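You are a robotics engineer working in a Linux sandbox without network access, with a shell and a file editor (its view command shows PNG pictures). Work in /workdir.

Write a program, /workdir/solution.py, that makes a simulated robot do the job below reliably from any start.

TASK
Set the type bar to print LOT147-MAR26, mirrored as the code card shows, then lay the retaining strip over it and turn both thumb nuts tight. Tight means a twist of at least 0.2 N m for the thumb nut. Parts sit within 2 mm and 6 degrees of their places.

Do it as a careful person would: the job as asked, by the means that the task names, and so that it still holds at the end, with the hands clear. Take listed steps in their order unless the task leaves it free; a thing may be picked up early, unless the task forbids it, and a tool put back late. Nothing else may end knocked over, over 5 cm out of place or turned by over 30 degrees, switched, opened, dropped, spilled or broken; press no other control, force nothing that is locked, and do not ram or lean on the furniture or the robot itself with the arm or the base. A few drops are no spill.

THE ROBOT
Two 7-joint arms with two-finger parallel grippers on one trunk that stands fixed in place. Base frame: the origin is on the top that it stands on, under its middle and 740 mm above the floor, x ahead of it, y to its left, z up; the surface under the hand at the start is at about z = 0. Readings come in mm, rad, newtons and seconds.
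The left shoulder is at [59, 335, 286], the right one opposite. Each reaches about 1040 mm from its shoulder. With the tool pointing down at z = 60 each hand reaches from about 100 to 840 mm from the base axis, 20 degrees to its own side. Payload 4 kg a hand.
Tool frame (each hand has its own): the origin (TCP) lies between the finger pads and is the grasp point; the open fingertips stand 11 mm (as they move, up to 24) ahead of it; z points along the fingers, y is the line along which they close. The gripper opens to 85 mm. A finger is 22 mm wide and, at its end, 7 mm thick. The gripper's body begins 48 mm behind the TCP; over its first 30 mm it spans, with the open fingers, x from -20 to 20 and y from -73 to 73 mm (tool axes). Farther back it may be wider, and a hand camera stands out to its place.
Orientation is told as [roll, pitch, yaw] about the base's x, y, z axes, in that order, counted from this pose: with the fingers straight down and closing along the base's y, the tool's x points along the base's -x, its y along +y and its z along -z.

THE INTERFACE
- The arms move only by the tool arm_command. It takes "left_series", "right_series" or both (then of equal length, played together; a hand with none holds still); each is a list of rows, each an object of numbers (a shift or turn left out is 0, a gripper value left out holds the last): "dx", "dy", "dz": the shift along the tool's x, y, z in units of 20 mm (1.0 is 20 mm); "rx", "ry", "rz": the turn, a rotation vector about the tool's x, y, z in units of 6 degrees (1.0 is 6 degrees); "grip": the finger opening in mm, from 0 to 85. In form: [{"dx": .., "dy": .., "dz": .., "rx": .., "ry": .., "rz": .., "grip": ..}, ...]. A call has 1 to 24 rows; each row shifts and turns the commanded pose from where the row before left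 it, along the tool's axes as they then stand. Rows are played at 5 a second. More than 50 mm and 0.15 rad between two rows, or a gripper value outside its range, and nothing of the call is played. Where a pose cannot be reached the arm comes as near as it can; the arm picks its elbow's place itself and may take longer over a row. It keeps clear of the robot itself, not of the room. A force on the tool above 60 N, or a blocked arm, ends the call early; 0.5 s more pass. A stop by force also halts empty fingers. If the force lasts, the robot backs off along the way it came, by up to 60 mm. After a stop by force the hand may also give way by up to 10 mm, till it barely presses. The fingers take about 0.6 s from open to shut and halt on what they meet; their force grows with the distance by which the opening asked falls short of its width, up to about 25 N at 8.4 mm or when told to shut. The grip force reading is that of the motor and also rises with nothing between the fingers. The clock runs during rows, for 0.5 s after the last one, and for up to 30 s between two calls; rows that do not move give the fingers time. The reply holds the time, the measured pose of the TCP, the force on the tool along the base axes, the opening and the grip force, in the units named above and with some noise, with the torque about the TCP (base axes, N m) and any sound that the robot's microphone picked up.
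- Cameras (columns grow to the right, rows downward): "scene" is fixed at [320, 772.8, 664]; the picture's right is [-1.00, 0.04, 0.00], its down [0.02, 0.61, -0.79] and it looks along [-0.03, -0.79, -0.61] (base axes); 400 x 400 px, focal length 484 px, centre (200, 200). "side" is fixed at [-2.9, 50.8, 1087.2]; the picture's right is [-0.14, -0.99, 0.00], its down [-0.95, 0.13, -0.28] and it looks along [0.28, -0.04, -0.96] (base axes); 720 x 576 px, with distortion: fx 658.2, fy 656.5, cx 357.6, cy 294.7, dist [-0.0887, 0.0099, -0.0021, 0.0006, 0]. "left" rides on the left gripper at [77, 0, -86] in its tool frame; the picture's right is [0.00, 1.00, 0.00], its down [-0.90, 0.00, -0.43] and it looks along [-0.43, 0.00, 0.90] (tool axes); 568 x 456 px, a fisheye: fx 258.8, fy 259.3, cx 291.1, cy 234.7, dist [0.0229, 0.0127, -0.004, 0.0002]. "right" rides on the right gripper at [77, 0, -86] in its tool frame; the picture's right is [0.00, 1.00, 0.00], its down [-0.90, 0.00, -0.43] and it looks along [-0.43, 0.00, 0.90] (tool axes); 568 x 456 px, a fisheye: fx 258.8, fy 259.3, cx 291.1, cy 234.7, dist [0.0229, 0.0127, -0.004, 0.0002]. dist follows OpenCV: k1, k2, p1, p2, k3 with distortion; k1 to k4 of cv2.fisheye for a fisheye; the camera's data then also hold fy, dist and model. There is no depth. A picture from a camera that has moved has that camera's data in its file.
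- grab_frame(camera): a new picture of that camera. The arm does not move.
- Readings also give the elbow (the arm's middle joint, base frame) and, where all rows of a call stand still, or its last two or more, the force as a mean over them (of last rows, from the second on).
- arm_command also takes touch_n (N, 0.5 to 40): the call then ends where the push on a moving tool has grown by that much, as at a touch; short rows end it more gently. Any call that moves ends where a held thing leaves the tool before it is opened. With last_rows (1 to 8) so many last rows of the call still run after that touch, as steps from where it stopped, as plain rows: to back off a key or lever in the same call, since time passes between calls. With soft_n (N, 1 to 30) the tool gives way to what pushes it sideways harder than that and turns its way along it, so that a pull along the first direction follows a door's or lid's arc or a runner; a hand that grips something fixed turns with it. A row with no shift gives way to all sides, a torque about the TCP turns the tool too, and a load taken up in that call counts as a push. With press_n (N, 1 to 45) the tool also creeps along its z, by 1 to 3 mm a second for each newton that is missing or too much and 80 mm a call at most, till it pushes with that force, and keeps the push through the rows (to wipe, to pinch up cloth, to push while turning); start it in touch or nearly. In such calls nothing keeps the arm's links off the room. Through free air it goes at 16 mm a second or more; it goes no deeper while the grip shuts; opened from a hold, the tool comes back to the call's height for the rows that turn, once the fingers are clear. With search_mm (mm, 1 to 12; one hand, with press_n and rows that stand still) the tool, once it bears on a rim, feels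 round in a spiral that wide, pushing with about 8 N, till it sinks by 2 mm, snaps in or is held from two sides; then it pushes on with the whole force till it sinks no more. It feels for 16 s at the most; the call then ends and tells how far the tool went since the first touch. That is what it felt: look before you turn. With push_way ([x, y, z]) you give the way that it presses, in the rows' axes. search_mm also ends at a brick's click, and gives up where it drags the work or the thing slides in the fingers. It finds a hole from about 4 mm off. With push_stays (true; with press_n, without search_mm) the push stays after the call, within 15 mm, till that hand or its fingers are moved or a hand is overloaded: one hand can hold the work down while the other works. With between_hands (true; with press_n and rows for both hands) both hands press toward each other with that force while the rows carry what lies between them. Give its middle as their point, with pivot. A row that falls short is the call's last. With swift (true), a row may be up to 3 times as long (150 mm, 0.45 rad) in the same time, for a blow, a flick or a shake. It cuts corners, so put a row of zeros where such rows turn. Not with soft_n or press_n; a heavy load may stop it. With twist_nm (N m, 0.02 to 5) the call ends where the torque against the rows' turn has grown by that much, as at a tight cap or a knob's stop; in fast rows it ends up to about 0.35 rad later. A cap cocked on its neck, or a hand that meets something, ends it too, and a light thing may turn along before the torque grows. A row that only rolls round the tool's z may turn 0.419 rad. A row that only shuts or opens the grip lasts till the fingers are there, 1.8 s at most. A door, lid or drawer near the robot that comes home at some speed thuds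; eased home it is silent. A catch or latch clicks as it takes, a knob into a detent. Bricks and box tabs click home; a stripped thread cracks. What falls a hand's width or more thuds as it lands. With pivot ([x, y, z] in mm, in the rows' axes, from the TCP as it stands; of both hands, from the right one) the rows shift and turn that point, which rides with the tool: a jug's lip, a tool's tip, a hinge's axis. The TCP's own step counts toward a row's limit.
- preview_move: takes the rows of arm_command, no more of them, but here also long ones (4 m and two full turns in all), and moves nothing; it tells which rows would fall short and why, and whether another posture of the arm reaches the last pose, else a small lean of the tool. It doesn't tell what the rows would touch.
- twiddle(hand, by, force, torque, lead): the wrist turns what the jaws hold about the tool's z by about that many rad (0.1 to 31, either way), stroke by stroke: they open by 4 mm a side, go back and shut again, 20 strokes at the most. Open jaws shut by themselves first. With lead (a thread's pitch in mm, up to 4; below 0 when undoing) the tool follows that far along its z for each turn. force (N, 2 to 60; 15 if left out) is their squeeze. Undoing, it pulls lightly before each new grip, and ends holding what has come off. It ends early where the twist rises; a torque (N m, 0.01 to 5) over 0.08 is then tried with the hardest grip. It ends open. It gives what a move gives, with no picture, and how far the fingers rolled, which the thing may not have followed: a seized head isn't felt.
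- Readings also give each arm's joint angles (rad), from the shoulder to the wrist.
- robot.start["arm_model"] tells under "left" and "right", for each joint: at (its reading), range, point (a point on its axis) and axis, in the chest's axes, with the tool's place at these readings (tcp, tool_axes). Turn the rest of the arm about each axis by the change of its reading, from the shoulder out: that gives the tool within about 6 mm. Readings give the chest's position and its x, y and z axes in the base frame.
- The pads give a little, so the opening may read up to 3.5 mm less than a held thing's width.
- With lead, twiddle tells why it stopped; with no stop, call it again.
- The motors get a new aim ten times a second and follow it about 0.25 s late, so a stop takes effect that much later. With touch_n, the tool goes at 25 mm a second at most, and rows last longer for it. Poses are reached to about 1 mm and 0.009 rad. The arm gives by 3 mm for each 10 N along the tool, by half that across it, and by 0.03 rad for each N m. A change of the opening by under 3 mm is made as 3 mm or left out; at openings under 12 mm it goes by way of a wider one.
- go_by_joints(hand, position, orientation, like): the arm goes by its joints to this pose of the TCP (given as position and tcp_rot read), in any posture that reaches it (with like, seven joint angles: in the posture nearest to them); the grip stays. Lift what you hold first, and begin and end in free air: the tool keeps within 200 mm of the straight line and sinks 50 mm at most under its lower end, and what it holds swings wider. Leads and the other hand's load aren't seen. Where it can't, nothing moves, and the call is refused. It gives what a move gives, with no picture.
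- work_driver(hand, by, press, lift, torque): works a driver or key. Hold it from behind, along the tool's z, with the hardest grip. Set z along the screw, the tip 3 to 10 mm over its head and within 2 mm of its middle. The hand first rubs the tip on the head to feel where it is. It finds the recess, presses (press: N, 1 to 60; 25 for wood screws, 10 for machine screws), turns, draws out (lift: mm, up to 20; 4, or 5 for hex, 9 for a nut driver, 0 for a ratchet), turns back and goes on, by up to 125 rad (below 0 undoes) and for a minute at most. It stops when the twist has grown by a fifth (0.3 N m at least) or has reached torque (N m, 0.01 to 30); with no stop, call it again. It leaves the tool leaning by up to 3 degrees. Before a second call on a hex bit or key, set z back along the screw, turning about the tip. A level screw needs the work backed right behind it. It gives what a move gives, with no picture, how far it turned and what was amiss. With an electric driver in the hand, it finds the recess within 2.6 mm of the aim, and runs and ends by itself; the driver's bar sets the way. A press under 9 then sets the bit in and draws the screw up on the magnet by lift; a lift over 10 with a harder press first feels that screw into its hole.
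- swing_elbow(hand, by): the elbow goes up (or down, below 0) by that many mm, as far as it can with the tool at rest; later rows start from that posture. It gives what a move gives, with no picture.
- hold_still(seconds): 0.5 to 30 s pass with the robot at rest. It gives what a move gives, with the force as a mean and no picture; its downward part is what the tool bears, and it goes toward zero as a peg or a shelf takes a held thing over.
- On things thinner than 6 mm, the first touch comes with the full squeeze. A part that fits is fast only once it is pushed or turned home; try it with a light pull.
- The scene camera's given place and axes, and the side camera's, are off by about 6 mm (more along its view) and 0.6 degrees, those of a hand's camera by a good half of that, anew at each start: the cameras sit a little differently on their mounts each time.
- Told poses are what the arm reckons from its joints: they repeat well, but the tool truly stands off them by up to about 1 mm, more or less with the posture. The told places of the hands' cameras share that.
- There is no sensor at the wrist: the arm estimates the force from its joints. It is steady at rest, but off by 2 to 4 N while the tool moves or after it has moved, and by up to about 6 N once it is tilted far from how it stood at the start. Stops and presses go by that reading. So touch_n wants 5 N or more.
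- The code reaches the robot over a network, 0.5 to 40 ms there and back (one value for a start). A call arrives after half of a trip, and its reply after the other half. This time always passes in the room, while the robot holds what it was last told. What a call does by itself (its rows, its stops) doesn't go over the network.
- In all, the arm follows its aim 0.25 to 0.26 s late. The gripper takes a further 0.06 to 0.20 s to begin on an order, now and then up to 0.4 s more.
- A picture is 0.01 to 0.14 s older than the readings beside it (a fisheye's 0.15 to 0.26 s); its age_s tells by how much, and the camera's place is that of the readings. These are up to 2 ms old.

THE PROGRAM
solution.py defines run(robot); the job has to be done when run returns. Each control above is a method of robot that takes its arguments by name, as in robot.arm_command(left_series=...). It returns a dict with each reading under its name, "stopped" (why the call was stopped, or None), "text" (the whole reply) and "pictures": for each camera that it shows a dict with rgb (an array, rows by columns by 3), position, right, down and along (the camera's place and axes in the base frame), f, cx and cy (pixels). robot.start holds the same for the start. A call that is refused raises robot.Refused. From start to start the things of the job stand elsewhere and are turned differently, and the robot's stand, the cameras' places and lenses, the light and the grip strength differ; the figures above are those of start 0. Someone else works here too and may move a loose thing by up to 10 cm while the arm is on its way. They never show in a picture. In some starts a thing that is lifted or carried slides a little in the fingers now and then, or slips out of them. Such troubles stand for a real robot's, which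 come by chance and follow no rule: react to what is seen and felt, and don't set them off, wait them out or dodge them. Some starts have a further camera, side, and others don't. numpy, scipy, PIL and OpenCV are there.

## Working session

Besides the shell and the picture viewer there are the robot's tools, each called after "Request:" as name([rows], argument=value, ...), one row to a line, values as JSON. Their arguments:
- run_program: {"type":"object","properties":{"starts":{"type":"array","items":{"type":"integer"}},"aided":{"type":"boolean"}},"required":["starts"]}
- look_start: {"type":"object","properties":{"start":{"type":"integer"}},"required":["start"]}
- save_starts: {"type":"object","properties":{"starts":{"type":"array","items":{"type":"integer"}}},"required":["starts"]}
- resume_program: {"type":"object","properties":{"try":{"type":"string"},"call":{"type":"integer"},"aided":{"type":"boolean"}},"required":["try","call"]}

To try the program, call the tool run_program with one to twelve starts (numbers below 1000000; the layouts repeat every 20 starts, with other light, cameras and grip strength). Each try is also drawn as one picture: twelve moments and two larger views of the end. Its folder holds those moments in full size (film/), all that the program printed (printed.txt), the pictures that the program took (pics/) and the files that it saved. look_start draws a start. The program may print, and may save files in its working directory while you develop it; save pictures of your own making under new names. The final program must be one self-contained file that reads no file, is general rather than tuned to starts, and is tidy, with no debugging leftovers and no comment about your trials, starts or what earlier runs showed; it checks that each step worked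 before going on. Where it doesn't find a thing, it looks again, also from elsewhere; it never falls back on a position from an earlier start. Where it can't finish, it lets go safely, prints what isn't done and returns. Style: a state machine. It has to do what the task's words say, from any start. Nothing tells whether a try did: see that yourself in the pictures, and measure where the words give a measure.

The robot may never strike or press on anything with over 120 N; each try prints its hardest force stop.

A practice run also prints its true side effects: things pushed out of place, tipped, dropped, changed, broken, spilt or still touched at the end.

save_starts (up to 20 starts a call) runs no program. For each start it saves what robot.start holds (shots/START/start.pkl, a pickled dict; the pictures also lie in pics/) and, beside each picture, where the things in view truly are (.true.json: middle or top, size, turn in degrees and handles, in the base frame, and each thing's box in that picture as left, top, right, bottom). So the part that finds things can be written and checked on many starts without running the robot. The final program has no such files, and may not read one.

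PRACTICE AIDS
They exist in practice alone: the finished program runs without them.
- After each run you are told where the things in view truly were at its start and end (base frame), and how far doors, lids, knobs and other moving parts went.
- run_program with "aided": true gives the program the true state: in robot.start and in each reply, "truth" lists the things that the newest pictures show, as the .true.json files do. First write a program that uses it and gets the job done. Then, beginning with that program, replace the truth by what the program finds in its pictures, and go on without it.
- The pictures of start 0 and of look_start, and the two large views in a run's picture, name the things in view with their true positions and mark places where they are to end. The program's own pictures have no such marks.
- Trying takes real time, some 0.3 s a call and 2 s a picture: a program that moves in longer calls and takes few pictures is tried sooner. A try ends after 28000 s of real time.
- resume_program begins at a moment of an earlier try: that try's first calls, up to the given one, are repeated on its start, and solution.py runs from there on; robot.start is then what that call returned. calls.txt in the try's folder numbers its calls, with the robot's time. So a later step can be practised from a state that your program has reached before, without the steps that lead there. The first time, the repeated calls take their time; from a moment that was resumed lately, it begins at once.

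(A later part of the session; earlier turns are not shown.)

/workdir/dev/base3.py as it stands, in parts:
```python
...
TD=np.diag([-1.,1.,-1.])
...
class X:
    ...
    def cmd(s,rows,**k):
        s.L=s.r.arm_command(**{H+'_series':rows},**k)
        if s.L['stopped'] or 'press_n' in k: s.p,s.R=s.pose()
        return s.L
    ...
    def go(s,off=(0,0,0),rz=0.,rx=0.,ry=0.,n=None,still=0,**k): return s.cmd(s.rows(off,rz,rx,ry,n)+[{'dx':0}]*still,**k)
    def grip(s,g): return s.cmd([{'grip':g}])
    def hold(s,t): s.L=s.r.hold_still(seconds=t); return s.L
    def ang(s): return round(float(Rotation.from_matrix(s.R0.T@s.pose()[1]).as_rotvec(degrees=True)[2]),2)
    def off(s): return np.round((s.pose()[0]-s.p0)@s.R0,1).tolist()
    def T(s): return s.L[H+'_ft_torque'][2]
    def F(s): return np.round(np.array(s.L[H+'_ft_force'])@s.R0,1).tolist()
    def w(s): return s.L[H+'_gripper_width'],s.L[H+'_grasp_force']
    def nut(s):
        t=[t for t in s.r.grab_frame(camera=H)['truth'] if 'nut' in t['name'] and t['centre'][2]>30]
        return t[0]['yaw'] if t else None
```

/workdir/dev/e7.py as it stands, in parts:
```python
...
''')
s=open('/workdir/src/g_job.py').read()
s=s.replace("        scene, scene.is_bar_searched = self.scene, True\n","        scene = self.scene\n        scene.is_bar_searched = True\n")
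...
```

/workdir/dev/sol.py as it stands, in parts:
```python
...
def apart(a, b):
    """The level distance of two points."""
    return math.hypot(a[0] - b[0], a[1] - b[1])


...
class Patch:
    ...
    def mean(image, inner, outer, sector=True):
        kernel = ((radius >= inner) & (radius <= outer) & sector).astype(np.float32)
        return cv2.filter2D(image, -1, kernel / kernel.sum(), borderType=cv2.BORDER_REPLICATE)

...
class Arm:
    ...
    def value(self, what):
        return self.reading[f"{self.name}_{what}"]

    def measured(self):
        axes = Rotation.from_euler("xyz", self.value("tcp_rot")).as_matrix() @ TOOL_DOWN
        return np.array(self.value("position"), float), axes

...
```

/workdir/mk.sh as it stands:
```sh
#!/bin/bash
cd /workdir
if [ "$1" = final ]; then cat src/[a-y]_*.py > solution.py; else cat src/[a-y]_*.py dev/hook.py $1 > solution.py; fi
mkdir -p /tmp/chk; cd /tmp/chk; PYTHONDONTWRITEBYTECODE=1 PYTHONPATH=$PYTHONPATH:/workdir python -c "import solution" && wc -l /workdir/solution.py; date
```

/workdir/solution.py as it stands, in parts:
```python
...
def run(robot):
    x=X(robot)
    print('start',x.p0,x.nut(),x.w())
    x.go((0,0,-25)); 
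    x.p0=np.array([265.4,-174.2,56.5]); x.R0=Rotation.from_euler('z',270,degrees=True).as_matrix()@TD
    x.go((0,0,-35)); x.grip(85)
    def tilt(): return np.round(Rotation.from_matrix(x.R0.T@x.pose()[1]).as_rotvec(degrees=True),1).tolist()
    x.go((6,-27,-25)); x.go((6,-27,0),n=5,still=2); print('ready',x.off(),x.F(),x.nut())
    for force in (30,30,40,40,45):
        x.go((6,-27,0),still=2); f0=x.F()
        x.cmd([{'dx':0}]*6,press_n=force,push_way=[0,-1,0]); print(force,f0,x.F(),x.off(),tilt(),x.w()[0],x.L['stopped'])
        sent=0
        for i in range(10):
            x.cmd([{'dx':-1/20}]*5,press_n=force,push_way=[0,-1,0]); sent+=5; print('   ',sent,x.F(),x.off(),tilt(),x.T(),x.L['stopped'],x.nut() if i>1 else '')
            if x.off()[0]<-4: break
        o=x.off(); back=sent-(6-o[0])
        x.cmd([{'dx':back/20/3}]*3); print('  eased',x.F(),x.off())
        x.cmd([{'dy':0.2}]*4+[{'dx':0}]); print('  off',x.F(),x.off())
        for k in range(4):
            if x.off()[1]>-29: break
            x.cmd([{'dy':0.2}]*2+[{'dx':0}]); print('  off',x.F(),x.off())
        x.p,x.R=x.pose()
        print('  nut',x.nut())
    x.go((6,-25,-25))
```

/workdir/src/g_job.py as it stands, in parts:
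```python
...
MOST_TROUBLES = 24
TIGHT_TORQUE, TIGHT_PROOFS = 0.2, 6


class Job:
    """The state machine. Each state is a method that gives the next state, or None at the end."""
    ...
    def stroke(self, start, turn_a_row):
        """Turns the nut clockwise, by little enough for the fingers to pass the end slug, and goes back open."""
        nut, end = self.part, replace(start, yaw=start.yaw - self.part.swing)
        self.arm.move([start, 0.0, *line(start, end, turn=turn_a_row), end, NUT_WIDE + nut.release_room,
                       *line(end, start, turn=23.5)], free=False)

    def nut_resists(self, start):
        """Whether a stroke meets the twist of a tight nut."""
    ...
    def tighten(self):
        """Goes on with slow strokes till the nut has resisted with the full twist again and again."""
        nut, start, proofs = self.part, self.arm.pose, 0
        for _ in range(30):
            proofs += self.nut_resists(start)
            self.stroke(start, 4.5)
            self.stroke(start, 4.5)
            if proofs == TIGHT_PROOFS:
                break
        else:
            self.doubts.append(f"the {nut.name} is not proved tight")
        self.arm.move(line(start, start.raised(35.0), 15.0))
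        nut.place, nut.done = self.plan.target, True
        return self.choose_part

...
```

Request:
resume_program(try="040_start211", call=92, aided=true)

```text
start 211: the program ran to its end; ended at 322 s after 109 calls; force stops 0; side effects: none; picture: runs/045_start211/film.png
truly, at the start (base frame, mm): letter l slug middle [418.0, -326.0, 21.0], turned -79.0 degrees; letter o slug middle [361.0, -333.0, 21.0], turned -86.0 degrees; letter t slug middle [290.0, 232.0, 21.0], turned 102.0 degrees; figure one slug middle [355.0, 201.0, 21.0], turned -78.0 degrees; figure four slug middle [373.0, -421.0, 21.0], turned -84.0 degrees; figure seven slug middle [281.0, 275.0, 21.0], turned -83.0 degrees; dash slug middle [329.0, 330.0, 21.0], turned -74.0 degrees; letter m slug middle [347.0, 244.0, 21.0], turned -83.0 degrees; letter a slug middle [272.0, 318.0, 21.0], turned -76.0 degrees; letter r slug middle [412.0, -282.0, 21.0], turned 103.0 degrees; figure two slug middle [355.0, -290.0, 21.0], turned 101.0 degrees; figure six slug middle [338.0, 287.0, 21.0], turned -76.0 degrees; retaining strip middle [445.0, -50.0, 16.0], turned -90.0 degrees; thumb nut middle [342.0, -92.0, 6.0], turned 138.0 degrees; thumb nut middle [365.0, -2.0, 6.0], turned -121.0 degrees; type leaflet middle [620.0, -330.0, 133.0], turned -96.0 degrees
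truly, at the end (base frame, mm): letter l slug middle [418.0, -326.0, 21.0], turned -79.0 degrees; letter o slug middle [361.0, -333.0, 21.0], turned -86.0 degrees; letter t slug middle [290.0, 232.0, 21.0], turned 102.0 degrees; figure one slug middle [355.0, 201.0, 21.0], turned -78.0 degrees; figure four slug middle [373.0, -421.0, 21.0], turned -84.0 degrees; figure seven slug middle [281.0, 275.0, 21.0], turned -83.0 degrees; dash slug middle [329.0, 330.0, 21.0], turned -74.0 degrees; letter m slug middle [347.0, 244.0, 21.0], turned -83.0 degrees; letter a slug middle [272.0, 318.0, 21.0], turned -76.0 degrees; letter r slug middle [412.0, -282.0, 21.0], turned 103.0 degrees; figure two slug middle [355.0, -290.0, 21.0], turned 101.0 degrees; figure six slug middle [338.0, 287.0, 21.0], turned -76.0 degrees; retaining strip middle [266.0, -50.0, 38.0], turned -90.0 degrees; thumb nut middle [265.0, -174.0, 49.0], turned 66.0 degrees; thumb nut middle [365.0, -2.0, 6.0], turned -121.0 degrees; strip rest middle [445.0, -50.0, 6.0], turned -90.0 degrees
, 14.7] [1.2, -31.6, 0.9] [-0.9, 0.7, -0.2] 0.3 None 149.0
    30 [8.5, 38.9, 14.7] [1.2, -31.6, 0.9] [-0.9, 0.7, -0.2] 0.28 None 149.0
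    35 [7.8, 38.7, 15.7] [0.8, -31.4, 0.3] [-0.9, 0.7, -0.2] 0.26 None 149.0
    40 [7.9, 38.0, 17.8] [0.6, -31.2, -0.4] [-0.9, 0.7, -0.3] 0.28 None 149.0
    45 [9.2, 36.4, 16.9] [0.3, -31.5, -0.7] [-0.9, 0.8, -0.3] 0.25 None 149.0
    50 [6.9, 37.3, 17.0] [0.5, -31.4, -1.5] [-0.9, 0.7, -0.2] 0.25 None 149.0
  eased [2.8, -0.5, -1.4] [39.2, -49.0, -4.6]
  off [1.6, -1.3, 0.0] [39.2, -32.7, -4.7]
  off [-0.0, -0.2, -0.2] [38.7, -25.2, -4.7]
  nut -112.0
40 [1.9, -0.9, 1.0] [-0.3, 39.4, 7.2] [7.0, -31.4, 1.4] [-1.3, 0.2, 0.0] 85.6 None
    5 [4.7, 41.6, 8.8] [4.6, -31.4, 1.2] [-1.3, 0.4, -0.2] 0.48 None 
    10 [3.7, 39.2, 9.8] [-0.9, -31.4, 1.1] [-0.9, 0.1, 0.4] 0.12 None 
    15 [5.1, 39.1, 11.0] [-1.4, -31.4, 1.1] [-0.9, -0.0, 0.6] 0.13 None -152.0
    20 [5.4, 36.6, 11.0] [-1.3, -31.5, 0.9] [-0.8, -0.0, 0.5] 0.17 None -152.0
    25 [4.6, 38.3, 13.7] [-1.3, -31.5, 0.8] [-0.7, -0.0, 0.5] 0.15 None -152.0
    30 [6.7, 38.6, 14.0] [-1.6, -31.5, 0.8] [-0.7, -0.0, 0.5] 0.11 None -154.0
    35 [7.4, 39.2, 17.8] [-2.0, -31.4, 0.8] [-0.6, 0.1, 0.5] 0.1 None -155.0
    40 [3.3, 43.4, 14.5] [-4.0, -31.4, 0.7] [-0.5, -0.1, 0.8] -0.14 None -165.0
    45 [6.0, 38.9, 14.4] [-4.7, -31.3, 0.3] [-0.3, -0.1, 0.7] -0.08 None -168.0
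  eased [1.2, -0.8, 0.7] [26.7, -47.4, -3.7]
  off [2.4, -2.8, -0.8] [26.5, -31.3, -3.7]
  off [0.2, -2.1, -1.8] [26.2, -22.7, -3.2]
  nut -17.0
45 [0.4, -1.4, 0.8] [2.7, 44.5, 8.0] [6.7, -31.5, 1.2] [-1.9, -0.2, 0.2] 85.6 None
    5 [4.3, 43.0, 7.8] [6.4, -31.6, 1.2] [-2.0, 0.3, -0.2] 0.42 None 
    10 [5.0, 40.9, 10.3] [6.2, -31.4, 0.8] [-1.8, 0.5, -0.4] 0.39 None 
    15 [5.1, 41.3, 10.3] [6.2, -31.4, 0.8] [-1.8, 0.5, -0.4] 0.4 None -15.0
    20 [4.5, 41.2, 12.8] [6.0, -31.4, 0.6] [-1.7, 0.6, -0.3] 0.34 None -16.0
    25 [3.6, 42.6, 13.2] [6.1, -31.4, 0.7] [-1.8, 0.6, -0.2] 0.32 None -16.0
    30 [3.5, 42.8, 15.5] [6.0, -31.4, 0.5] [-1.6, 0.7, -0.3] 0.31 None -16.0
    35 [3.6, 42.7, 15.5] [6.0, -31.4, 0.5] [-1.6, 0.7, -0.3] 0.32 None -16.0
    40 [3.1, 43.6, 17.0] [5.7, -31.8, 0.2] [-1.5, 0.7, -0.3] 0.3 None -16.0
    45 [4.3, 42.6, 17.7] [5.5, -31.8, -0.3] [-1.6, 0.9, -0.4] 0.3 None -16.0
    50 [4.9, 41.8, 17.5] [5.8, -31.5, -0.3] [-1.5, 0.9, -0.5] 0.32 None -16.0
  eased [0.3, -1.9, 0.0] [48.6, -52.4, -4.3]
  off [0.7, -3.6, -0.5] [48.3, -36.3, -4.1]
  off [1.4, -1.5, -0.4] [48.4, -28.8, -4.3]
  nut 66.0
```

```bash
cd /workdir && head -50 runs/045_start211/printed.txt; ls runs/045_start211/pics | head -40
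```

```text
start [ 266.3 -173.9   68.8] 131.0 (32.9, 0.0)
ready [5.4, -27.8, 0.2] [2.8, -0.8, -0.3] 131.0
30 [2.5, -0.7, -0.2] [-1.1, 31.2, 6.8] [6.1, -30.9, 0.7] [-0.7, 0.2, 0.4] 85.6 None
    5 [3.8, 30.0, 6.7] [5.4, -31.1, 0.8] [-0.7, 0.6, -0.2] 0.44 None 
    10 [8.9, 28.0, 5.0] [3.4, -31.1, -0.3] [-0.7, 0.9, -0.8] 0.57 None 
    15 [12.0, 30.3, -1.2] [-1.3, -31.1, -3.2] [-1.3, 0.5, -0.2] 0.51 None 130.0
    20 [13.4, 28.9, -0.6] [-1.5, -31.1, -3.3] [-1.1, 0.6, -0.4] 0.59 None 130.0
    25 [15.1, 28.8, 0.8] [-2.1, -31.0, -3.1] [-1.1, 0.6, -0.4] 0.61 None 130.0
    30 [14.3, 29.5, 3.9] [-2.3, -31.0, -3.3] [-0.9, 0.6, -0.4] 0.57 None 130.0
    35 [14.9, 27.9, 3.8] [-3.4, -31.0, -3.7] [-0.8, 0.6, -0.3] 0.51 None 129.0
    40 [15.0, 28.3, 3.8] [-3.6, -31.0, -3.8] [-0.8, 0.6, -0.3] 0.51 None 129.0
    45 [14.2, 29.2, 6.9] [-4.1, -31.2, -4.1] [-0.7, 0.6, -0.3] 0.51 None 129.0
  eased [3.2, -2.3, 0.7] [23.2, -44.1, -3.6]
  off [2.3, -2.6, 1.0] [22.9, -28.4, -2.8]
  nut -133.0
30 [-0.9, -0.3, 0.0] [1.4, 29.1, 5.6] [6.0, -31.2, 0.5] [-1.1, -0.1, 0.3] 85.6 None
    5 [3.6, 29.5, 6.0] [2.6, -31.2, 0.6] [-1.1, -0.0, 0.3] 0.17 None 
    10 [3.6, 28.1, 6.5] [-1.5, -31.2, 0.7] [-1.1, -0.0, 0.4] 0.19 None 
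    15 [1.9, 28.4, 7.8] [-6.7, -31.3, 0.6] [-0.9, -0.3, 0.5] -0.06 None 168.0
  eased [-1.8, 29.3, 6.5] [-6.7, -31.4, 0.6]
  off [0.3, -3.8, 2.2] [-6.0, -28.7, 0.0]
  nut 168.0
40 [1.1, -2.5, 0.1] [-1.0, 40.1, 6.4] [5.8, -31.3, 1.2] [-1.4, 0.2, 0.2] 85.6 None
    5 [6.9, 39.5, 9.1] [4.4, -31.3, 1.1] [-1.3, 0.4, -0.2] 0.36 None 
    10 [7.9, 39.0, 11.7] [1.7, -31.6, 1.1] [-1.1, 0.5, -0.1] 0.29 None 
    15 [8.9, 38.8, 11.9] [1.5, -31.6, 1.1] [-1.1, 0.6, -0.2] 0.32 None 150.0
    20 [8.9, 38.6, 14.3] [1.3, -31.6, 1.0] [-1.0, 0.7, -0.2] 0.29 None 150.0
    25 [8.6, 38.6, 14.7] [1.2, -31.6, 0.9] [-0.9, 0.7, -0.2] 0.3 None 149.0
    30 [8.5, 38.9, 14.7] [1.2, -31.6, 0.9] [-0.9, 0.7, -0.2] 0.28 None 149.0
    35 [7.8, 38.7, 15.7] [0.8, -31.4, 0.3] [-0.9, 0.7, -0.2] 0.26 None 149.0
    40 [7.9, 38.0, 17.8] [0.6, -31.2, -0.4] [-0.9, 0.7, -0.3] 0.28 None 149.0
    45 [9.2, 36.4, 16.9] [0.3, -31.5, -0.7] [-0.9, 0.8, -0.3] 0.25 None 149.0
    50 [6.9, 37.3, 17.0] [0.5, -31.4, -1.5] [-0.9, 0.7, -0.2] 0.25 None 149.0
  eased [2.8, -0.5, -1.4] [39.2, -49.0, -4.6]
  off [1.6, -1.3, 0.0] [39.2, -32.7, -4.7]
  off [-0.0, -0.2, -0.2] [38.7, -25.2, -4.7]
  nut -112.0
40 [1.9, -0.9, 1.0] [-0.3, 39.4, 7.2] [7.0, -31.4, 1.4] [-1.3, 0.2, 0.0] 85.6 None
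    5 [4.7, 41.6, 8.8] [4.6, -31.4, 1.2] [-1.3, 0.4, -0.2] 0.48 None 
    10 [3.7, 39.2, 9.8] [-0.9, -31.4, 1.1] [-0.9, 0.1, 0.4] 0.12 None 
    15 [5.1, 39.1, 11.0] [-1.4, -31.4, 1.1] [-0.9, -0.0, 0.6] 0.13 None -152.0
    20 [5.4, 36.6, 11.0] [-1.3, -31.5, 0.9] [-0.8, -0.0, 0.5] 0.17 None -152.0
    25 [4.6, 38.3, 13.7] [-1.3, -31.5, 0.8] [-0.7, -0.0, 0.5] 0.15 None -152.0
    30 [6.7, 38.6, 14.0] [-1.6, -31.5, 0.8] [-0.7, -0.0, 0.5] 0.11 None -154.0
    35 [7.4, 39.2, 17.8] [-2.0, -31.4, 0.8] [-0.6, 0.1, 0.5] 0.1 None -155.0
    40 [3.3, 43.4, 14.5] [-4.0, -31.4, 0.7] [-0.5, -0.1, 0.8] -0.14 None -165.0
    45 [6.0, 38.9, 14.4] [-4.7, -31.3, 0.3] [-0.3, -0.1, 0.7] -0.08 None -168.0
  eased [1.2, -0.8, 0.7] [26.7, -47.4, -3.7]
  off [2.4, -2.8, -0.8] [26.5, -31.3, -3.7]
  off [0.2, -2.1, -1.8] [26.2, -22.7, -3.2]
121_right.json
121_right.png
123_right.json
123_right.png
129_right.json
129_right.png
136_right.json
136_right.png
138_right.json
138_right.png
140_right.json
140_right.png
142_right.json
142_right.png
144_right.json
144_right.png
146_right.json
146_right.png
148_right.json
148_right.png
151_right.json
151_right.png
158_right.json
158_right.png
161_right.json
161_right.png
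168_right.json
168_right.png
170_right.json
170_right.png
172_right.json
172_right.png
174_right.json
174_right.png
176_right.json
176_right.png
178_right.json
178_right.png
180_right.json
180_right.png
```

```bash
cd /workdir && cat > dev/ey5.py <<'EOF'
def run(robot):
    x=X(robot)
    print('start',x.p0,x.nut(),x.w())
    x.go((0,0,-25)); 
    x.p0=np.array([265.4,-174.2,56.5]); x.R0=Rotation.from_euler('z',270,degrees=True).as_matrix()@TD
    x.go((0,0,-35)); x.grip(85)
    x.go((6,-27,-25)); x.go((6,-27,0),n=5,still=2)
    def wheel(force,sg=-1,step=2.0,n=2):
        x0=-sg*6; y=-26
        x.go((x0,y,0),still=2); f0=np.array(x.F()); y=-30.5-0.3*force
        for k in range(6):
            x.go((x0,y,0),n=3,still=2)
            if abs(x.F()[1]-force)<1.5: break
            y-=0.45*(force-x.F()[1])
        out=[]; c=x0
        for i in range(16):
            c+=sg*step
            x.go((c,y,0),n=n); out.append((x.F()[0],x.F()[1],x.F()[2],x.off()[0]))
            if sg*x.off()[0]>4: break
        x.go((c,-25,0),n=4,still=1)
        print(force,sg,'f0',f0.tolist(),'y',round(y,1),len(out),out[-4:],'nut',x.nut())
    wheel(30,1,4.0)
    for force in (5,5,5,8,12,16,20,25,30,30):
        wheel(force)
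    x.go((6,-25,-25))
EOF
cat dev/base3.py dev/ey5.py > solution.py
```

```text
(no output)
```

Request:
resume_program(try="040_start211", call=92, aided=true)

```text
start 211: the program ran to its end; ended at 384 s after 146 calls; force stops 0; side effects: none; picture: runs/046_start211/film.png
truly, at the start (base frame, mm): letter l slug middle [418.0, -326.0, 21.0], turned -79.0 degrees; letter o slug middle [361.0, -333.0, 21.0], turned -86.0 degrees; letter t slug middle [290.0, 232.0, 21.0], turned 102.0 degrees; figure one slug middle [355.0, 201.0, 21.0], turned -78.0 degrees; figure four slug middle [373.0, -421.0, 21.0], turned -84.0 degrees; figure seven slug middle [281.0, 275.0, 21.0], turned -83.0 degrees; dash slug middle [329.0, 330.0, 21.0], turned -74.0 degrees; letter m slug middle [347.0, 244.0, 21.0], turned -83.0 degrees; letter a slug middle [272.0, 318.0, 21.0], turned -76.0 degrees; letter r slug middle [412.0, -282.0, 21.0], turned 103.0 degrees; figure two slug middle [355.0, -290.0, 21.0], turned 101.0 degrees; figure six slug middle [338.0, 287.0, 21.0], turned -76.0 degrees; retaining strip middle [445.0, -50.0, 16.0], turned -90.0 degrees; thumb nut middle [342.0, -92.0, 6.0], turned 138.0 degrees; thumb nut middle [365.0, -2.0, 6.0], turned -121.0 degrees; type leaflet middle [620.0, -330.0, 133.0], turned -96.0 degrees
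truly, at the end (base frame, mm): letter l slug middle [418.0, -326.0, 21.0], turned -79.0 degrees; letter o slug middle [361.0, -333.0, 21.0], turned -86.0 degrees; letter t slug middle [290.0, 232.0, 21.0], turned 102.0 degrees; figure one slug middle [355.0, 201.0, 21.0], turned -78.0 degrees; figure four slug middle [373.0, -421.0, 21.0], turned -84.0 degrees; figure seven slug middle [281.0, 275.0, 21.0], turned -83.0 degrees; dash slug middle [329.0, 330.0, 21.0], turned -74.0 degrees; letter m slug middle [347.0, 244.0, 21.0], turned -83.0 degrees; letter a slug middle [272.0, 318.0, 21.0], turned -76.0 degrees; letter r slug middle [412.0, -282.0, 21.0], turned 103.0 degrees; figure two slug middle [355.0, -290.0, 21.0], turned 101.0 degrees; figure six slug middle [338.0, 287.0, 21.0], turned -76.0 degrees; retaining strip middle [266.0, -50.0, 38.0], turned -90.0 degrees; thumb nut middle [265.0, -174.0, 48.0], turned 126.0 degrees; thumb nut middle [365.0, -2.0, 6.0], turned -121.0 degrees; strip rest middle [445.0, -50.0, 6.0], turned -90.0 degrees
start [ 266.3 -173.9   68.8] 131.0 (32.9, 0.0)
30 1 f0 [3.0, -0.5, -1.7] y -43.1 5 [(-11.6, 30.6, 1.7, -5.5), (-13.8, 27.1, 0.8, -1.9), (-13.0, 28.3, 1.1, 2.8), (-9.8, 28.5, 1.7, 6.7)] nut 132.0
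5 -1 f0 [0.9, -0.4, 0.2] y -32.9 6 [(4.2, 4.7, 1.2, 1.9), (5.1, 5.1, 1.8, -0.1), (4.4, 7.8, 0.5, -2.4), (4.2, 6.3, -0.9, -4.5)] nut 132.0
5 -1 f0 [-0.3, -3.7, 1.5] y -32.0 6 [(5.1, 2.8, -0.7, 1.7), (4.8, 4.7, 1.9, -0.6), (2.8, 5.1, -0.7, -2.8), (2.5, 4.7, 1.4, -4.6)] nut 132.0
5 -1 f0 [0.6, -1.8, -0.1] y -33.4 7 [(4.6, 6.7, 0.0, -0.1), (5.5, 7.9, 0.4, -1.6), (7.4, 7.5, -0.3, -4.0), (5.7, 7.8, 1.4, -5.5)] nut 132.0
8 -1 f0 [0.4, 0.2, -1.8] y -34.9 7 [(5.3, 12.1, -0.2, 1.2), (7.3, 11.1, 1.7, -1.5), (7.8, 12.2, 0.7, -2.7), (7.0, 13.2, 0.6, -5.0)] nut 132.0
12 -1 f0 [1.2, -1.0, 0.7] y -35.6 7 [(8.0, 12.0, 4.0, 1.7), (6.7, 11.7, -1.6, -0.7), (7.0, 15.2, -0.8, -2.8), (7.3, 10.4, -1.1, -5.0)] nut 132.0
16 -1 f0 [1.2, -0.6, -0.9] y -36.5 7 [(7.9, 14.5, 2.1, 2.1), (8.1, 14.6, 0.9, -0.6), (6.9, 14.3, 0.8, -2.3), (9.0, 15.6, -0.8, -4.2)] nut 132.0
20 -1 f0 [1.6, 1.3, -0.4] y -38.7 8 [(8.5, 20.5, 2.3, 1.1), (8.9, 18.8, 1.5, -0.9), (9.5, 20.7, 0.6, -3.1), (12.1, 19.3, 0.3, -5.2)] nut 131.0
25 -1 f0 [1.0, -2.2, 0.9] y -40.3 9 [(11.2, 24.3, 1.8, -0.0), (11.5, 24.1, 2.6, -1.9), (10.7, 22.7, 3.5, -3.2), (10.8, 21.0, 1.7, -5.2)] nut 130.0
30 -1 f0 [2.9, -2.0, 1.1] y -42.1 10 [(15.0, 27.1, 1.9, 0.3), (15.4, 27.7, 1.5, -1.4), (13.7, 25.5, 2.0, -3.6), (13.3, 22.9, 0.1, -5.0)] nut 128.0
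30 -1 f0 [0.9, -0.5, 1.9] y -43.0 11 [(15.3, 28.5, 4.9, -0.6), (13.5, 26.4, 2.3, -3.2), (13.0, 26.8, 0.9, -3.9), (15.1, 25.5, 1.6, -6.2)] nut 126.0
```

```bash
cd /workdir && python - <<'EOF'
s=open('dev/ey5.py').read()
s=s.replace("""    wheel(30,1,4.0)
    for force in (5,5,5,8,12,16,20,25,30,30):""","""    for k in range(4):
        wheel(40,1,8.0,1)
        if not 100<x.nut()<160: break
    for force in (5,5,5,8,8,12,12,16,16,20,20,25,25,30,30,35,35):""")
s=s.replace("out[-4:]","np.round(np.mean(out[-3:],axis=0)[:3],1).tolist()")
open('dev/ey5.py','w').write(s)
EOF
cat dev/base3.py dev/ey5.py > solution.py
```

```text
(no output)
```

Request:
resume_program(try="040_start211", call=92, aided=true)

```text
start 211: the program ran to its end; ended at 495 s after 255 calls; force stops 0; side effects: none; picture: runs/047_start211/film.png
truly, at the start (base frame, mm): letter l slug middle [418.0, -326.0, 21.0], turned -79.0 degrees; letter o slug middle [361.0, -333.0, 21.0], turned -86.0 degrees; letter t slug middle [290.0, 232.0, 21.0], turned 102.0 degrees; figure one slug middle [355.0, 201.0, 21.0], turned -78.0 degrees; figure four slug middle [373.0, -421.0, 21.0], turned -84.0 degrees; figure seven slug middle [281.0, 275.0, 21.0], turned -83.0 degrees; dash slug middle [329.0, 330.0, 21.0], turned -74.0 degrees; letter m slug middle [347.0, 244.0, 21.0], turned -83.0 degrees; letter a slug middle [272.0, 318.0, 21.0], turned -76.0 degrees; letter r slug middle [412.0, -282.0, 21.0], turned 103.0 degrees; figure two slug middle [355.0, -290.0, 21.0], turned 101.0 degrees; figure six slug middle [338.0, 287.0, 21.0], turned -76.0 degrees; retaining strip middle [445.0, -50.0, 16.0], turned -90.0 degrees; thumb nut middle [342.0, -92.0, 6.0],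 turned 138.0 degrees; thumb nut middle [365.0, -2.0, 6.0], turned -121.0 degrees; type leaflet middle [620.0, -330.0, 133.0], turned -96.0 degrees
truly, at the end (base frame, mm): letter l slug middle [418.0, -326.0, 21.0], turned -79.0 degrees; letter o slug middle [361.0, -333.0, 21.0], turned -86.0 degrees; letter t slug middle [290.0, 232.0, 21.0], turned 102.0 degrees; figure one slug middle [355.0, 201.0, 21.0], turned -78.0 degrees; figure four slug middle [373.0, -421.0, 21.0], turned -84.0 degrees; figure seven slug middle [281.0, 275.0, 21.0], turned -83.0 degrees; dash slug middle [329.0, 330.0, 21.0], turned -74.0 degrees; letter m slug middle [347.0, 244.0, 21.0], turned -83.0 degrees; letter a slug middle [272.0, 318.0, 21.0], turned -76.0 degrees; letter r slug middle [412.0, -282.0, 21.0], turned 103.0 degrees; figure two slug middle [355.0, -290.0, 21.0], turned 101.0 degrees; figure six slug middle [338.0, 287.0, 21.0], turned -76.0 degrees; retaining strip middle [266.0, -50.0, 38.0], turned -90.0 degrees; thumb nut middle [265.0, -174.0, 48.0], turned 132.0 degrees; thumb nut middle [365.0, -2.0, 6.0], turned -121.0 degrees; strip rest middle [445.0, -50.0, 6.0], turned -90.0 degrees
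start [ 266.3 -173.9   68.8] 131.0 (32.9, 0.0)
40 1 f0 [2.4, -1.0, -0.7] y -48.7 3 [-10.2, 30.2, 2.2] nut 133.0
40 1 f0 [0.0, 0.1, 0.8] y -47.6 3 [-8.7, 28.8, 4.2] nut -179.0
5 -1 f0 [1.0, -0.3, -1.0] y -32.0 6 [2.9, 3.2, -0.5] nut 167.0
5 -1 f0 [2.5, -1.4, -0.8] y -32.8 6 [3.5, 5.3, 1.2] nut 159.0
5 -1 f0 [0.8, -2.3, -1.4] y -32.0 6 [3.6, 5.0, 0.2] nut 158.0
8 -1 f0 [-0.0, -3.7, -0.7] y -34.3 7 [5.9, 8.9, -0.2] nut 148.0
8 -1 f0 [-0.5, -1.3, 0.1] y -33.1 6 [5.0, 7.5, 1.0] nut 147.0
12 -1 f0 [-0.3, -1.2, 0.3] y -34.2 7 [6.5, 8.9, 0.7] nut 146.0
12 -1 f0 [0.8, -1.7, 0.6] y -34.1 7 [5.6, 8.7, 0.2] nut 146.0
16 -1 f0 [1.9, -2.2, 0.1] y -37.7 8 [9.4, 17.1, 0.9] nut 145.0
16 -1 f0 [0.6, -1.6, 0.2] y -37.5 8 [8.7, 16.4, 0.6] nut 144.0
20 -1 f0 [2.0, -0.6, 1.0] y -38.6 8 [10.8, 18.6, 0.6] nut 143.0
20 -1 f0 [1.4, -1.5, -1.4] y -39.2 8 [10.1, 20.2, 0.7] nut 143.0
25 -1 f0 [0.6, 0.5, 0.0] y -40.9 9 [12.0, 25.7, 2.3] nut 142.0
25 -1 f0 [-1.0, -2.3, 1.2] y -41.3 9 [13.0, 25.2, 3.4] nut 141.0
30 -1 f0 [1.3, 0.3, 0.8] y -43.7 10 [14.2, 27.7, 1.7] nut 139.0
30 -1 f0 [-0.1, -2.1, 0.9] y -45.5 11 [12.6, 28.4, 1.6] nut 137.0
35 -1 f0 [0.3, -1.8, 1.8] y -46.5 11 [13.7, 27.8, 2.9] nut 134.0
35 -1 f0 [1.9, 0.2, 0.2] y -46.5 12 [13.7, 29.1, 1.5] nut 132.0
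```

```bash
cd /workdir && python - <<'EOF'
s=open('dev/ey5.py').read()
s=s[:s.index("    for force in (5,5,5,8")]
s+='''    x.go((6,-25,-25)); x.go((0,0,-35)); x.grip(33)
    x.p0=np.array([265.4,-174.2,69.0]); x.go((0,0,-20),rz=-30); x.go(rz=-30,n=4,still=2); x.grip(0)
    out=[]
    for a in range(-30,50,4):
        x.go(rz=a+4,n=4); out.append((x.ang(),x.T(),x.nut()))
    print('slow',out)
    def strokes(tag,cnt,deg,n,sg=1):
        out=[]
        for k in range(cnt):
            x.grip(33); x.go(n=None); x.grip(0); x.go(rz=sg*deg,n=n); out.append(x.nut())
        print(tag,out)
    strokes('2/row',4,24,12)
    strokes('8/row',4,48,6)
    strokes('23/row',8,46,2)
    strokes('2/row undo',10,24,12,-1)
    strokes('8/row undo',4,48,6,-1)
    strokes('23/row undo',6,46,2,-1)
    x.grip(33); x.go()
'''
open('dev/ey6.py','w').write(s)
EOF
cat dev/base3.py dev/ey6.py > solution.py
```

```text
(no output)
```

Request:
resume_program(try="040_start211", call=92, aided=true)

```text
start 211: the program ran to its end; ended at 510 s after 253 calls; force stops 0; side effects: none; picture: runs/048_start211/film.png
truly, at the start (base frame, mm): letter l slug middle [418.0, -326.0, 21.0], turned -79.0 degrees; letter o slug middle [361.0, -333.0, 21.0], turned -86.0 degrees; letter t slug middle [290.0, 232.0, 21.0], turned 102.0 degrees; figure one slug middle [355.0, 201.0, 21.0], turned -78.0 degrees; figure four slug middle [373.0, -421.0, 21.0], turned -84.0 degrees; figure seven slug middle [281.0, 275.0, 21.0], turned -83.0 degrees; dash slug middle [329.0, 330.0, 21.0], turned -74.0 degrees; letter m slug middle [347.0, 244.0, 21.0], turned -83.0 degrees; letter a slug middle [272.0, 318.0, 21.0], turned -76.0 degrees; letter r slug middle [412.0, -282.0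, 21.0], turned 103.0 degrees; figure two slug middle [355.0, -290.0, 21.0], turned 101.0 degrees; figure six slug middle [338.0, 287.0, 21.0], turned -76.0 degrees; retaining strip middle [445.0, -50.0, 16.0], turned -90.0 degrees; thumb nut middle [342.0, -92.0, 6.0], turned 138.0 degrees; thumb nut middle [365.0, -2.0, 6.0], turned -121.0 degrees; type leaflet middle [620.0, -330.0, 133.0], turned -96.0 degrees
truly, at the end (base frame, mm): letter l slug middle [418.0, -326.0, 21.0], turned -79.0 degrees; letter o slug middle [361.0, -333.0, 21.0], turned -86.0 degrees; letter t slug middle [290.0, 232.0, 21.0], turned 102.0 degrees; figure one slug middle [355.0, 201.0, 21.0], turned -78.0 degrees; figure four slug middle [373.0, -421.0, 21.0], turned -84.0 degrees; figure seven slug middle [281.0, 275.0, 21.0], turned -83.0 degrees; dash slug middle [329.0, 330.0, 21.0], turned -74.0 degrees; letter m slug middle [347.0, 244.0, 21.0], turned -83.0 degrees; letter a slug middle [272.0, 318.0, 21.0], turned -76.0 degrees; letter r slug middle [412.0, -282.0, 21.0], turned 103.0 degrees; figure two slug middle [355.0, -290.0, 21.0], turned 101.0 degrees; figure six slug middle [338.0, 287.0, 21.0], turned -76.0 degrees; retaining strip middle [266.0, -50.0, 38.0], turned -90.0 degrees; thumb nut middle [265.0, -174.0, 50.0], turned -36.0 degrees; thumb nut middle [365.0, -2.0, 6.0], turned -121.0 degrees; strip rest middle [445.0, -50.0, 6.0], turned -90.0 degrees
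start [ 266.3 -173.9   68.8] 131.0 (32.9, 0.0)
40 1 f0 [3.3, -1.1, 0.2] y -48.8 3 [-10.8, 29.4, 1.2] nut 139.0
40 1 f0 [1.9, -2.1, -0.9] y -47.5 3 [0.2, 22.8, 3.7] nut -91.0
slow [(-26.0, 0.14, -95.0), (-21.88, 0.11, -99.0), (-17.92, 0.24, -103.0), (-13.97, 0.13, -107.0), (-10.13, 0.07, -111.0), (-5.89, 0.16, -115.0), (-1.88, 0.1, -119.0), (1.9, 0.1, -123.0), (5.8, 0.07, -127.0), (9.87, 0.07, -131.0), (13.93, 0.02, -135.0), (17.89, -0.04, -139.0), (21.9, -0.01, -143.0), (25.97, 0.0, -147.0), (29.98, 0.06, -151.0), (33.99, 0.07, -155.0), (37.83, 0.02, -159.0), (41.78, -0.01, -163.0), (45.79, 0.1, -167.0), (49.92, 0.04, -171.0)]
2/row [165.0, 142.0, 134.0, 133.0]
8/row [131.0, 131.0, 130.0, 130.0]
23/row [130.0, 129.0, 129.0, 129.0, 129.0, 128.0, 128.0, 128.0]
2/row undo [128.0, 129.0, 130.0, 130.0, 131.0, 132.0, 143.0, 167.0, -169.0, -145.0]
8/row undo [-97.0, -49.0, -1.0, 47.0]
23/row undo [93.0, 138.0, -176.0, -129.0, -83.0, -36.0]
```

```bash
cd /workdir && grep -n "swing" src/d_parts.py | head; cat > dev/ey7.py <<'EOF'
def run(robot):
    x=X(robot)
    x.p0=np.array([265.5,-174.2,69.0]); x.go(still=2)
    print('start',x.p0,x.nut(),x.w())
    def block(tag,cnt,deg,n,live=False):
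        y0=x.nut(); t0=x.L['time']
        back=max(1,math.ceil(deg/23.5))
        for k in range(cnt):
            fw=[{'rz':deg/n/6} for i in range(n)]
            if live: fw[0]['grip']=0; rows=fw
            else: rows=[{'grip':0}]+fw
            rows=rows+[{'dx':0},{'grip':33}]+[{'rz':-deg/back/6}]*back+[{'dx':0}]
            x.cmd(rows)
        dt=x.L['time']-t0; y1=x.nut()
        print(tag,cnt,y0,'->',y1,'t',round(dt),'per stroke %.2f per s %.3f'%((y0-y1)/cnt,(y0-y1)/dt),x.off(),x.ang())
    block('prog',12,47,11)
    block('24/2',12,24,12)
    block('16/8',20,16,2)
    block('47/23',20,47,2)
    block('47/8 live',15,47,6,True)
    block('47/12',15,47,4)
    block('prog',12,47,11)
EOF
cat dev/base3.py dev/ey7.py > solution.py
```

```text
43:    rim, seat, release_room, swing = 0.0, 0.0, 10.0, 0.0
198:    rim, seat, release_room, swing = STUD_TOP, STUD_TOP - 2.0, 7.0, 70.0
212:        first_stroke = bar.yaw + self.swing / 2 + grasp.place.yaw - grasp.pose.yaw
```

Request:
resume_program(try="040_start211", call=92, aided=true)

```text
start 211: the program ran to its end; ended at 622 s after 123 calls; force stops 0; side effects: none; picture: runs/049_start211/film.png
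truly, at the start (base frame, mm): letter l slug middle [418.0, -326.0, 21.0], turned -79.0 degrees; letter o slug middle [361.0, -333.0, 21.0], turned -86.0 degrees; letter t slug middle [290.0, 232.0, 21.0], turned 102.0 degrees; figure one slug middle [355.0, 201.0, 21.0], turned -78.0 degrees; figure four slug middle [373.0, -421.0, 21.0], turned -84.0 degrees; figure seven slug middle [281.0, 275.0, 21.0], turned -83.0 degrees; dash slug middle [329.0, 330.0, 21.0], turned -74.0 degrees; letter m slug middle [347.0, 244.0, 21.0], turned -83.0 degrees; letter a slug middle [272.0, 318.0, 21.0], turned -76.0 degrees; letter r slug middle [412.0, -282.0, 21.0], turned 103.0 degrees; figure two slug middle [355.0, -290.0, 21.0], turned 101.0 degrees; figure six slug middle [338.0, 287.0, 21.0], turned -76.0 degrees; retaining strip middle [445.0, -50.0, 16.0], turned -90.0 degrees; thumb nut middle [342.0, -92.0, 6.0], turned 138.0 degrees; thumb nut middle [365.0, -2.0, 6.0], turned -121.0 degrees; type leaflet middle [620.0, -330.0, 133.0], turned -96.0 degrees
truly, at the end (base frame, mm): letter l slug middle [418.0, -326.0, 21.0], turned -79.0 degrees; letter o slug middle [361.0, -333.0, 21.0], turned -86.0 degrees; letter t slug middle [290.0, 232.0, 21.0], turned 102.0 degrees; figure one slug middle [355.0, 201.0, 21.0], turned -78.0 degrees; figure four slug middle [373.0, -421.0, 21.0], turned -84.0 degrees; figure seven slug middle [281.0, 275.0, 21.0], turned -83.0 degrees; dash slug middle [329.0, 330.0, 21.0], turned -74.0 degrees; letter m slug middle [347.0, 244.0, 21.0], turned -83.0 degrees; letter a slug middle [272.0, 318.0, 21.0], turned -76.0 degrees; letter r slug middle [412.0, -282.0, 21.0], turned 103.0 degrees; figure two slug middle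 [355.0, -290.0, 21.0], turned 101.0 degrees; figure six slug middle [338.0, 287.0, 21.0], turned -76.0 degrees; retaining strip middle [266.0, -50.0, 38.0], turned -90.0 degrees; thumb nut middle [265.0, -174.0, 48.0], turned 116.0 degrees; thumb nut middle [365.0, -2.0, 6.0], turned -121.0 degrees; strip rest middle [445.0, -50.0, 6.0], turned -90.0 degrees
start [ 265.5 -174.2   69. ] 131.0 (32.9, 0.1)
prog 12 131.0 -> 126.0 t 57 per stroke 0.42 per s 0.088 [0.2, -1.0, -0.0] -0.29
24/2 12 126.0 -> 123.0 t 57 per stroke 0.25 per s 0.053 [0.0, -1.1, -0.0] -0.4
16/8 20 123.0 -> 123.0 t 51 per stroke 0.00 per s 0.000 [-0.4, -1.0, 0.6] -0.63
47/23 20 123.0 -> 121.0 t 61 per stroke 0.10 per s 0.033 [-0.5, -0.5, -0.1] -0.17
47/8 live 15 121.0 -> 119.0 t 50 per stroke 0.13 per s 0.040 [-0.4, -0.4, -0.1] -0.52
47/12 15 119.0 -> 118.0 t 51 per stroke 0.07 per s 0.020 [-0.3, -1.0, 0.2] -0.69
prog 12 118.0 -> 116.0 t 58 per stroke 0.17 per s 0.034 [-0.0, -0.6, 0.2] -0.97
```

```bash
cd /workdir && cat > dev/ey8.py <<'EOF'
def run(robot):
    x=X(robot)
    print('start',x.p0,x.nut(),x.w())
    x.go((0,0,-25)); 
    x.p0=np.array([265.4,-174.2,56.5]); x.R0=Rotation.from_euler('z',270,degrees=True).as_matrix()@TD
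    x.go((0,0,-35)); x.grip(85)
    x.go((6,-27,-25)); x.go((6,-27,0),n=5,still=2)
    def wheel(force,want):
        x0=6; y=-26
        x.go((x0,y,0),still=2); f0=np.array(x.F()); y=-30.5-0.3*force
        for k in range(6):
            x.go((x0,y,0),n=3,still=2)
            if abs(x.F()[1]-force)<1.5: break
            y-=0.45*(force-x.F()[1])
        c=x0; print('push',force,x.F(),x.off(),round(y,1))
        for rep in range(3):
            for i in range(8):
                c-=max(1.5,0.5*(want-x.F()[0])); y-=0.3*(force-x.F()[1])
                x.go((c,y,0),n=3,still=2)
                if x.F()[0]>want or x.off()[0]<-5: break
            a=(round(c,1),round(y,1),x.F(),x.off(),x.nut()); x.hold(10)
            print('   ',a,'held',x.F(),x.off(),x.nut(),x.L['time'])
            if x.off()[0]<-5: break
        x.go((c,-25,0),n=4,still=1)
    wheel(35,16); wheel(40,18); wheel(45,20)
    x.go((6,-25,-25))
EOF
cat dev/base3.py dev/ey8.py > solution.py
```

```text
(no output)
```

Request:
resume_program(try="040_start211", call=92, aided=true)

```text
start 211: the program crashed; ended at 369 s after 78 calls; force stops 0; side effects: none; picture: runs/050_start211/film.png
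truly, at the start (base frame, mm): letter l slug middle [418.0, -326.0, 21.0], turned -79.0 degrees; letter o slug middle [361.0, -333.0, 21.0], turned -86.0 degrees; letter t slug middle [290.0, 232.0, 21.0], turned 102.0 degrees; figure one slug middle [355.0, 201.0, 21.0], turned -78.0 degrees; figure four slug middle [373.0, -421.0, 21.0], turned -84.0 degrees; figure seven slug middle [281.0, 275.0, 21.0], turned -83.0 degrees; dash slug middle [329.0, 330.0, 21.0], turned -74.0 degrees; letter m slug middle [347.0, 244.0, 21.0], turned -83.0 degrees; letter a slug middle [272.0, 318.0, 21.0], turned -76.0 degrees; letter r slug middle [412.0, -282.0, 21.0], turned 103.0 degrees; figure two slug middle [355.0, -290.0, 21.0], turned 101.0 degrees; figure six slug middle [338.0, 287.0, 21.0], turned -76.0 degrees; retaining strip middle [445.0, -50.0, 16.0], turned -90.0 degrees; thumb nut middle [342.0, -92.0, 6.0], turned 138.0 degrees; thumb nut middle [365.0, -2.0, 6.0], turned -121.0 degrees; type leaflet middle [620.0, -330.0, 133.0], turned -96.0 degrees
truly, at the end (base frame, mm): letter l slug middle [418.0, -326.0, 21.0], turned -79.0 degrees; letter o slug middle [361.0, -333.0, 21.0], turned -86.0 degrees; letter t slug middle [290.0, 232.0, 21.0], turned 102.0 degrees; figure one slug middle [355.0, 201.0, 21.0], turned -78.0 degrees; figure four slug middle [373.0, -421.0, 21.0], turned -84.0 degrees; figure seven slug middle [281.0, 275.0, 21.0], turned -83.0 degrees; dash slug middle [329.0, 330.0, 21.0], turned -74.0 degrees; letter m slug middle [347.0, 244.0, 21.0], turned -83.0 degrees; letter a slug middle [272.0, 318.0, 21.0], turned -76.0 degrees; letter r slug middle [412.0, -282.0, 21.0], turned 103.0 degrees; figure two slug middle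 [355.0, -290.0, 21.0], turned 101.0 degrees; figure six slug middle [338.0, 287.0, 21.0], turned -76.0 degrees; retaining strip middle [266.0, -50.0, 38.0], turned -90.0 degrees; thumb nut middle [265.0, -174.0, 48.0], turned 124.0 degrees; thumb nut middle [365.0, -2.0, 6.0], turned -121.0 degrees; letter f slug middle [367.0, -377.0, 21.0], turned -81.0 degrees
start [ 266.3 -173.9   68.8] 131.0 (32.9, 0.0)
push 35 [-3.0, 35.6, 6.8] [6.1, -31.0, 1.0] -46.3
    (-15.8, -53.8, [13.7, 30.3, 7.9], [1.4, -31.3, -1.4], 128.0) held [13.3, 30.8, 7.8] [0.9, -31.3, -1.4] 127.0 268.5
    (-27.8, -63.6, [12.5, 32.6, 9.4], [-2.7, -31.2, -4.0], 125.0) held [12.3, 32.6, 8.8] [-2.9, -31.2, -4.1] 124.0 291.5
    (-31.5, -65.6, [12.2, 30.8, 4.1], [-5.2, -31.5, -5.5], 123.0) held [1.7, 1.4, -10.3] [-17.9, -52.0, -9.3] 124.0 304.7
push 40 [1.7, -0.3, 0.7] [19.4, -105.3, -7.5] -149.8
    (-61.8, -246.9, [2.2, 0.2, 0.9], [12.3, -130.3, -15.8], 124.0) held [2.2, 0.4, 0.9] [12.3, -130.3, -15.7] 124.0 334.2
    (-129.6, -344.7, [0.4, -2.0, 0.7], [3.4, -157.3, -27.6], 124.0) held [0.3, -2.2, 0.7] [3.5, -157.4, -27.5] 124.0 352.2
    (-189.1, -431.7, [1.3, -1.0, 1.1], [-5.4, -183.1, -38.5], 124.0) held [1.4, -1.1, 1.2] [-5.3, -183.1, -38.5] 124.0 369.3
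Traceback (most recent call last):
  File "solution.py", line 59, in run
    wheel(35,16); wheel(40,18); wheel(45,20)
                  ~~~~~^^^^^^^
  File "solution.py", line 58, in wheel
    x.go((c,-25,0),n=4,still=1)
    ~~~~^^^^^^^^^^^^^^^^^^^^^^^
  File "solution.py", line 24, in go
    def go(s,off=(0,0,0),rz=0.,rx=0.,ry=0.,n=None,still=0,**k): return s.cmd(s.rows(off,rz,rx,ry,n)+[{'dx':0}]*still,**k)
                                                                       ~~~~~^^^^^^^^^^^^^^^^^^^^^^^^^^^^^^^^^^^^^^^^^^^^^
  File "solution.py", line 11, in cmd
    s.L=s.r.arm_command(**{H+'_series':rows},**k)
        ~~~~~~~~~~~~~~~^^^^^^^^^^^^^^^^^^^^^^^^^^
Refused: row 1 steps farther than a row can; nothing moved
```

```bash
cd /workdir && python - <<'EOF'
p='src/g_job.py'
s=open(p).read()
old='''        """Goes on with slow strokes till the nut has resisted with the full twist again and again."""
        nut, start, proofs = self.part, self.arm.pose, 0
        for _ in range(30):
            proofs += self.nut_resists(start)
            self.stroke(start, 4.5)
            self.stroke(start, 4.5)
            if proofs == TIGHT_PROOFS:
'''
new='''        """Goes on in rounds of slow strokes till the wrist has felt the full twist again and again.
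        The fingers slip on the seated nut, but each slow stroke still takes it a little further."""
        nut, start, proofs = self.part, self.arm.pose, 0
        for _ in range(MOST_ROUNDS):
            proofs += self.nut_resists(start)
            for _ in range(STROKES_A_ROUND):
                self.stroke(start, 4.5)
            if proofs == TIGHT_PROOFS:
'''
assert s.count(old)==1
s=s.replace(old,new)
old="TIGHT_TORQUE, TIGHT_PROOFS = 0.2, 6\n"
assert s.count(old)==1
s=s.replace(old,"TIGHT_TORQUE, TIGHT_PROOFS, STROKES_A_ROUND, MOST_ROUNDS = 0.2, 6, 7, 20\n")
open(p,'w').write(s)
EOF
cat > dev/exr.py <<'EOF'


_begin = Job.begin


def _b(self):
    self.scene.steps = [self.scene.strip] + self.scene.nuts
    return _begin(self)


Job.begin = _b
_resists = Job.nut_resists


def _r(self, start):
    tr = self.robot.grab_frame(camera=self.arm.name).get("truth") or []
    yaw = [t["yaw"] for t in tr if "nut" in t["name"] and apart(t["centre"], start.p) < 20]
    force = (self.arm.grip(0.0), self.arm.value("grasp_force"))
    r = _resists(self, start)
    print(self.arm.name[0], yaw, force, r, np.round(self.arm.measured()[0] - start.p, 1).tolist(), round(self.arm.reading["time"]), sep="|", end="  ")
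    return r


Job.nut_resists = _r
EOF
./mk.sh dev/exr.py
```

```text
2135 /workdir/solution.py
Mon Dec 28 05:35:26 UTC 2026
```

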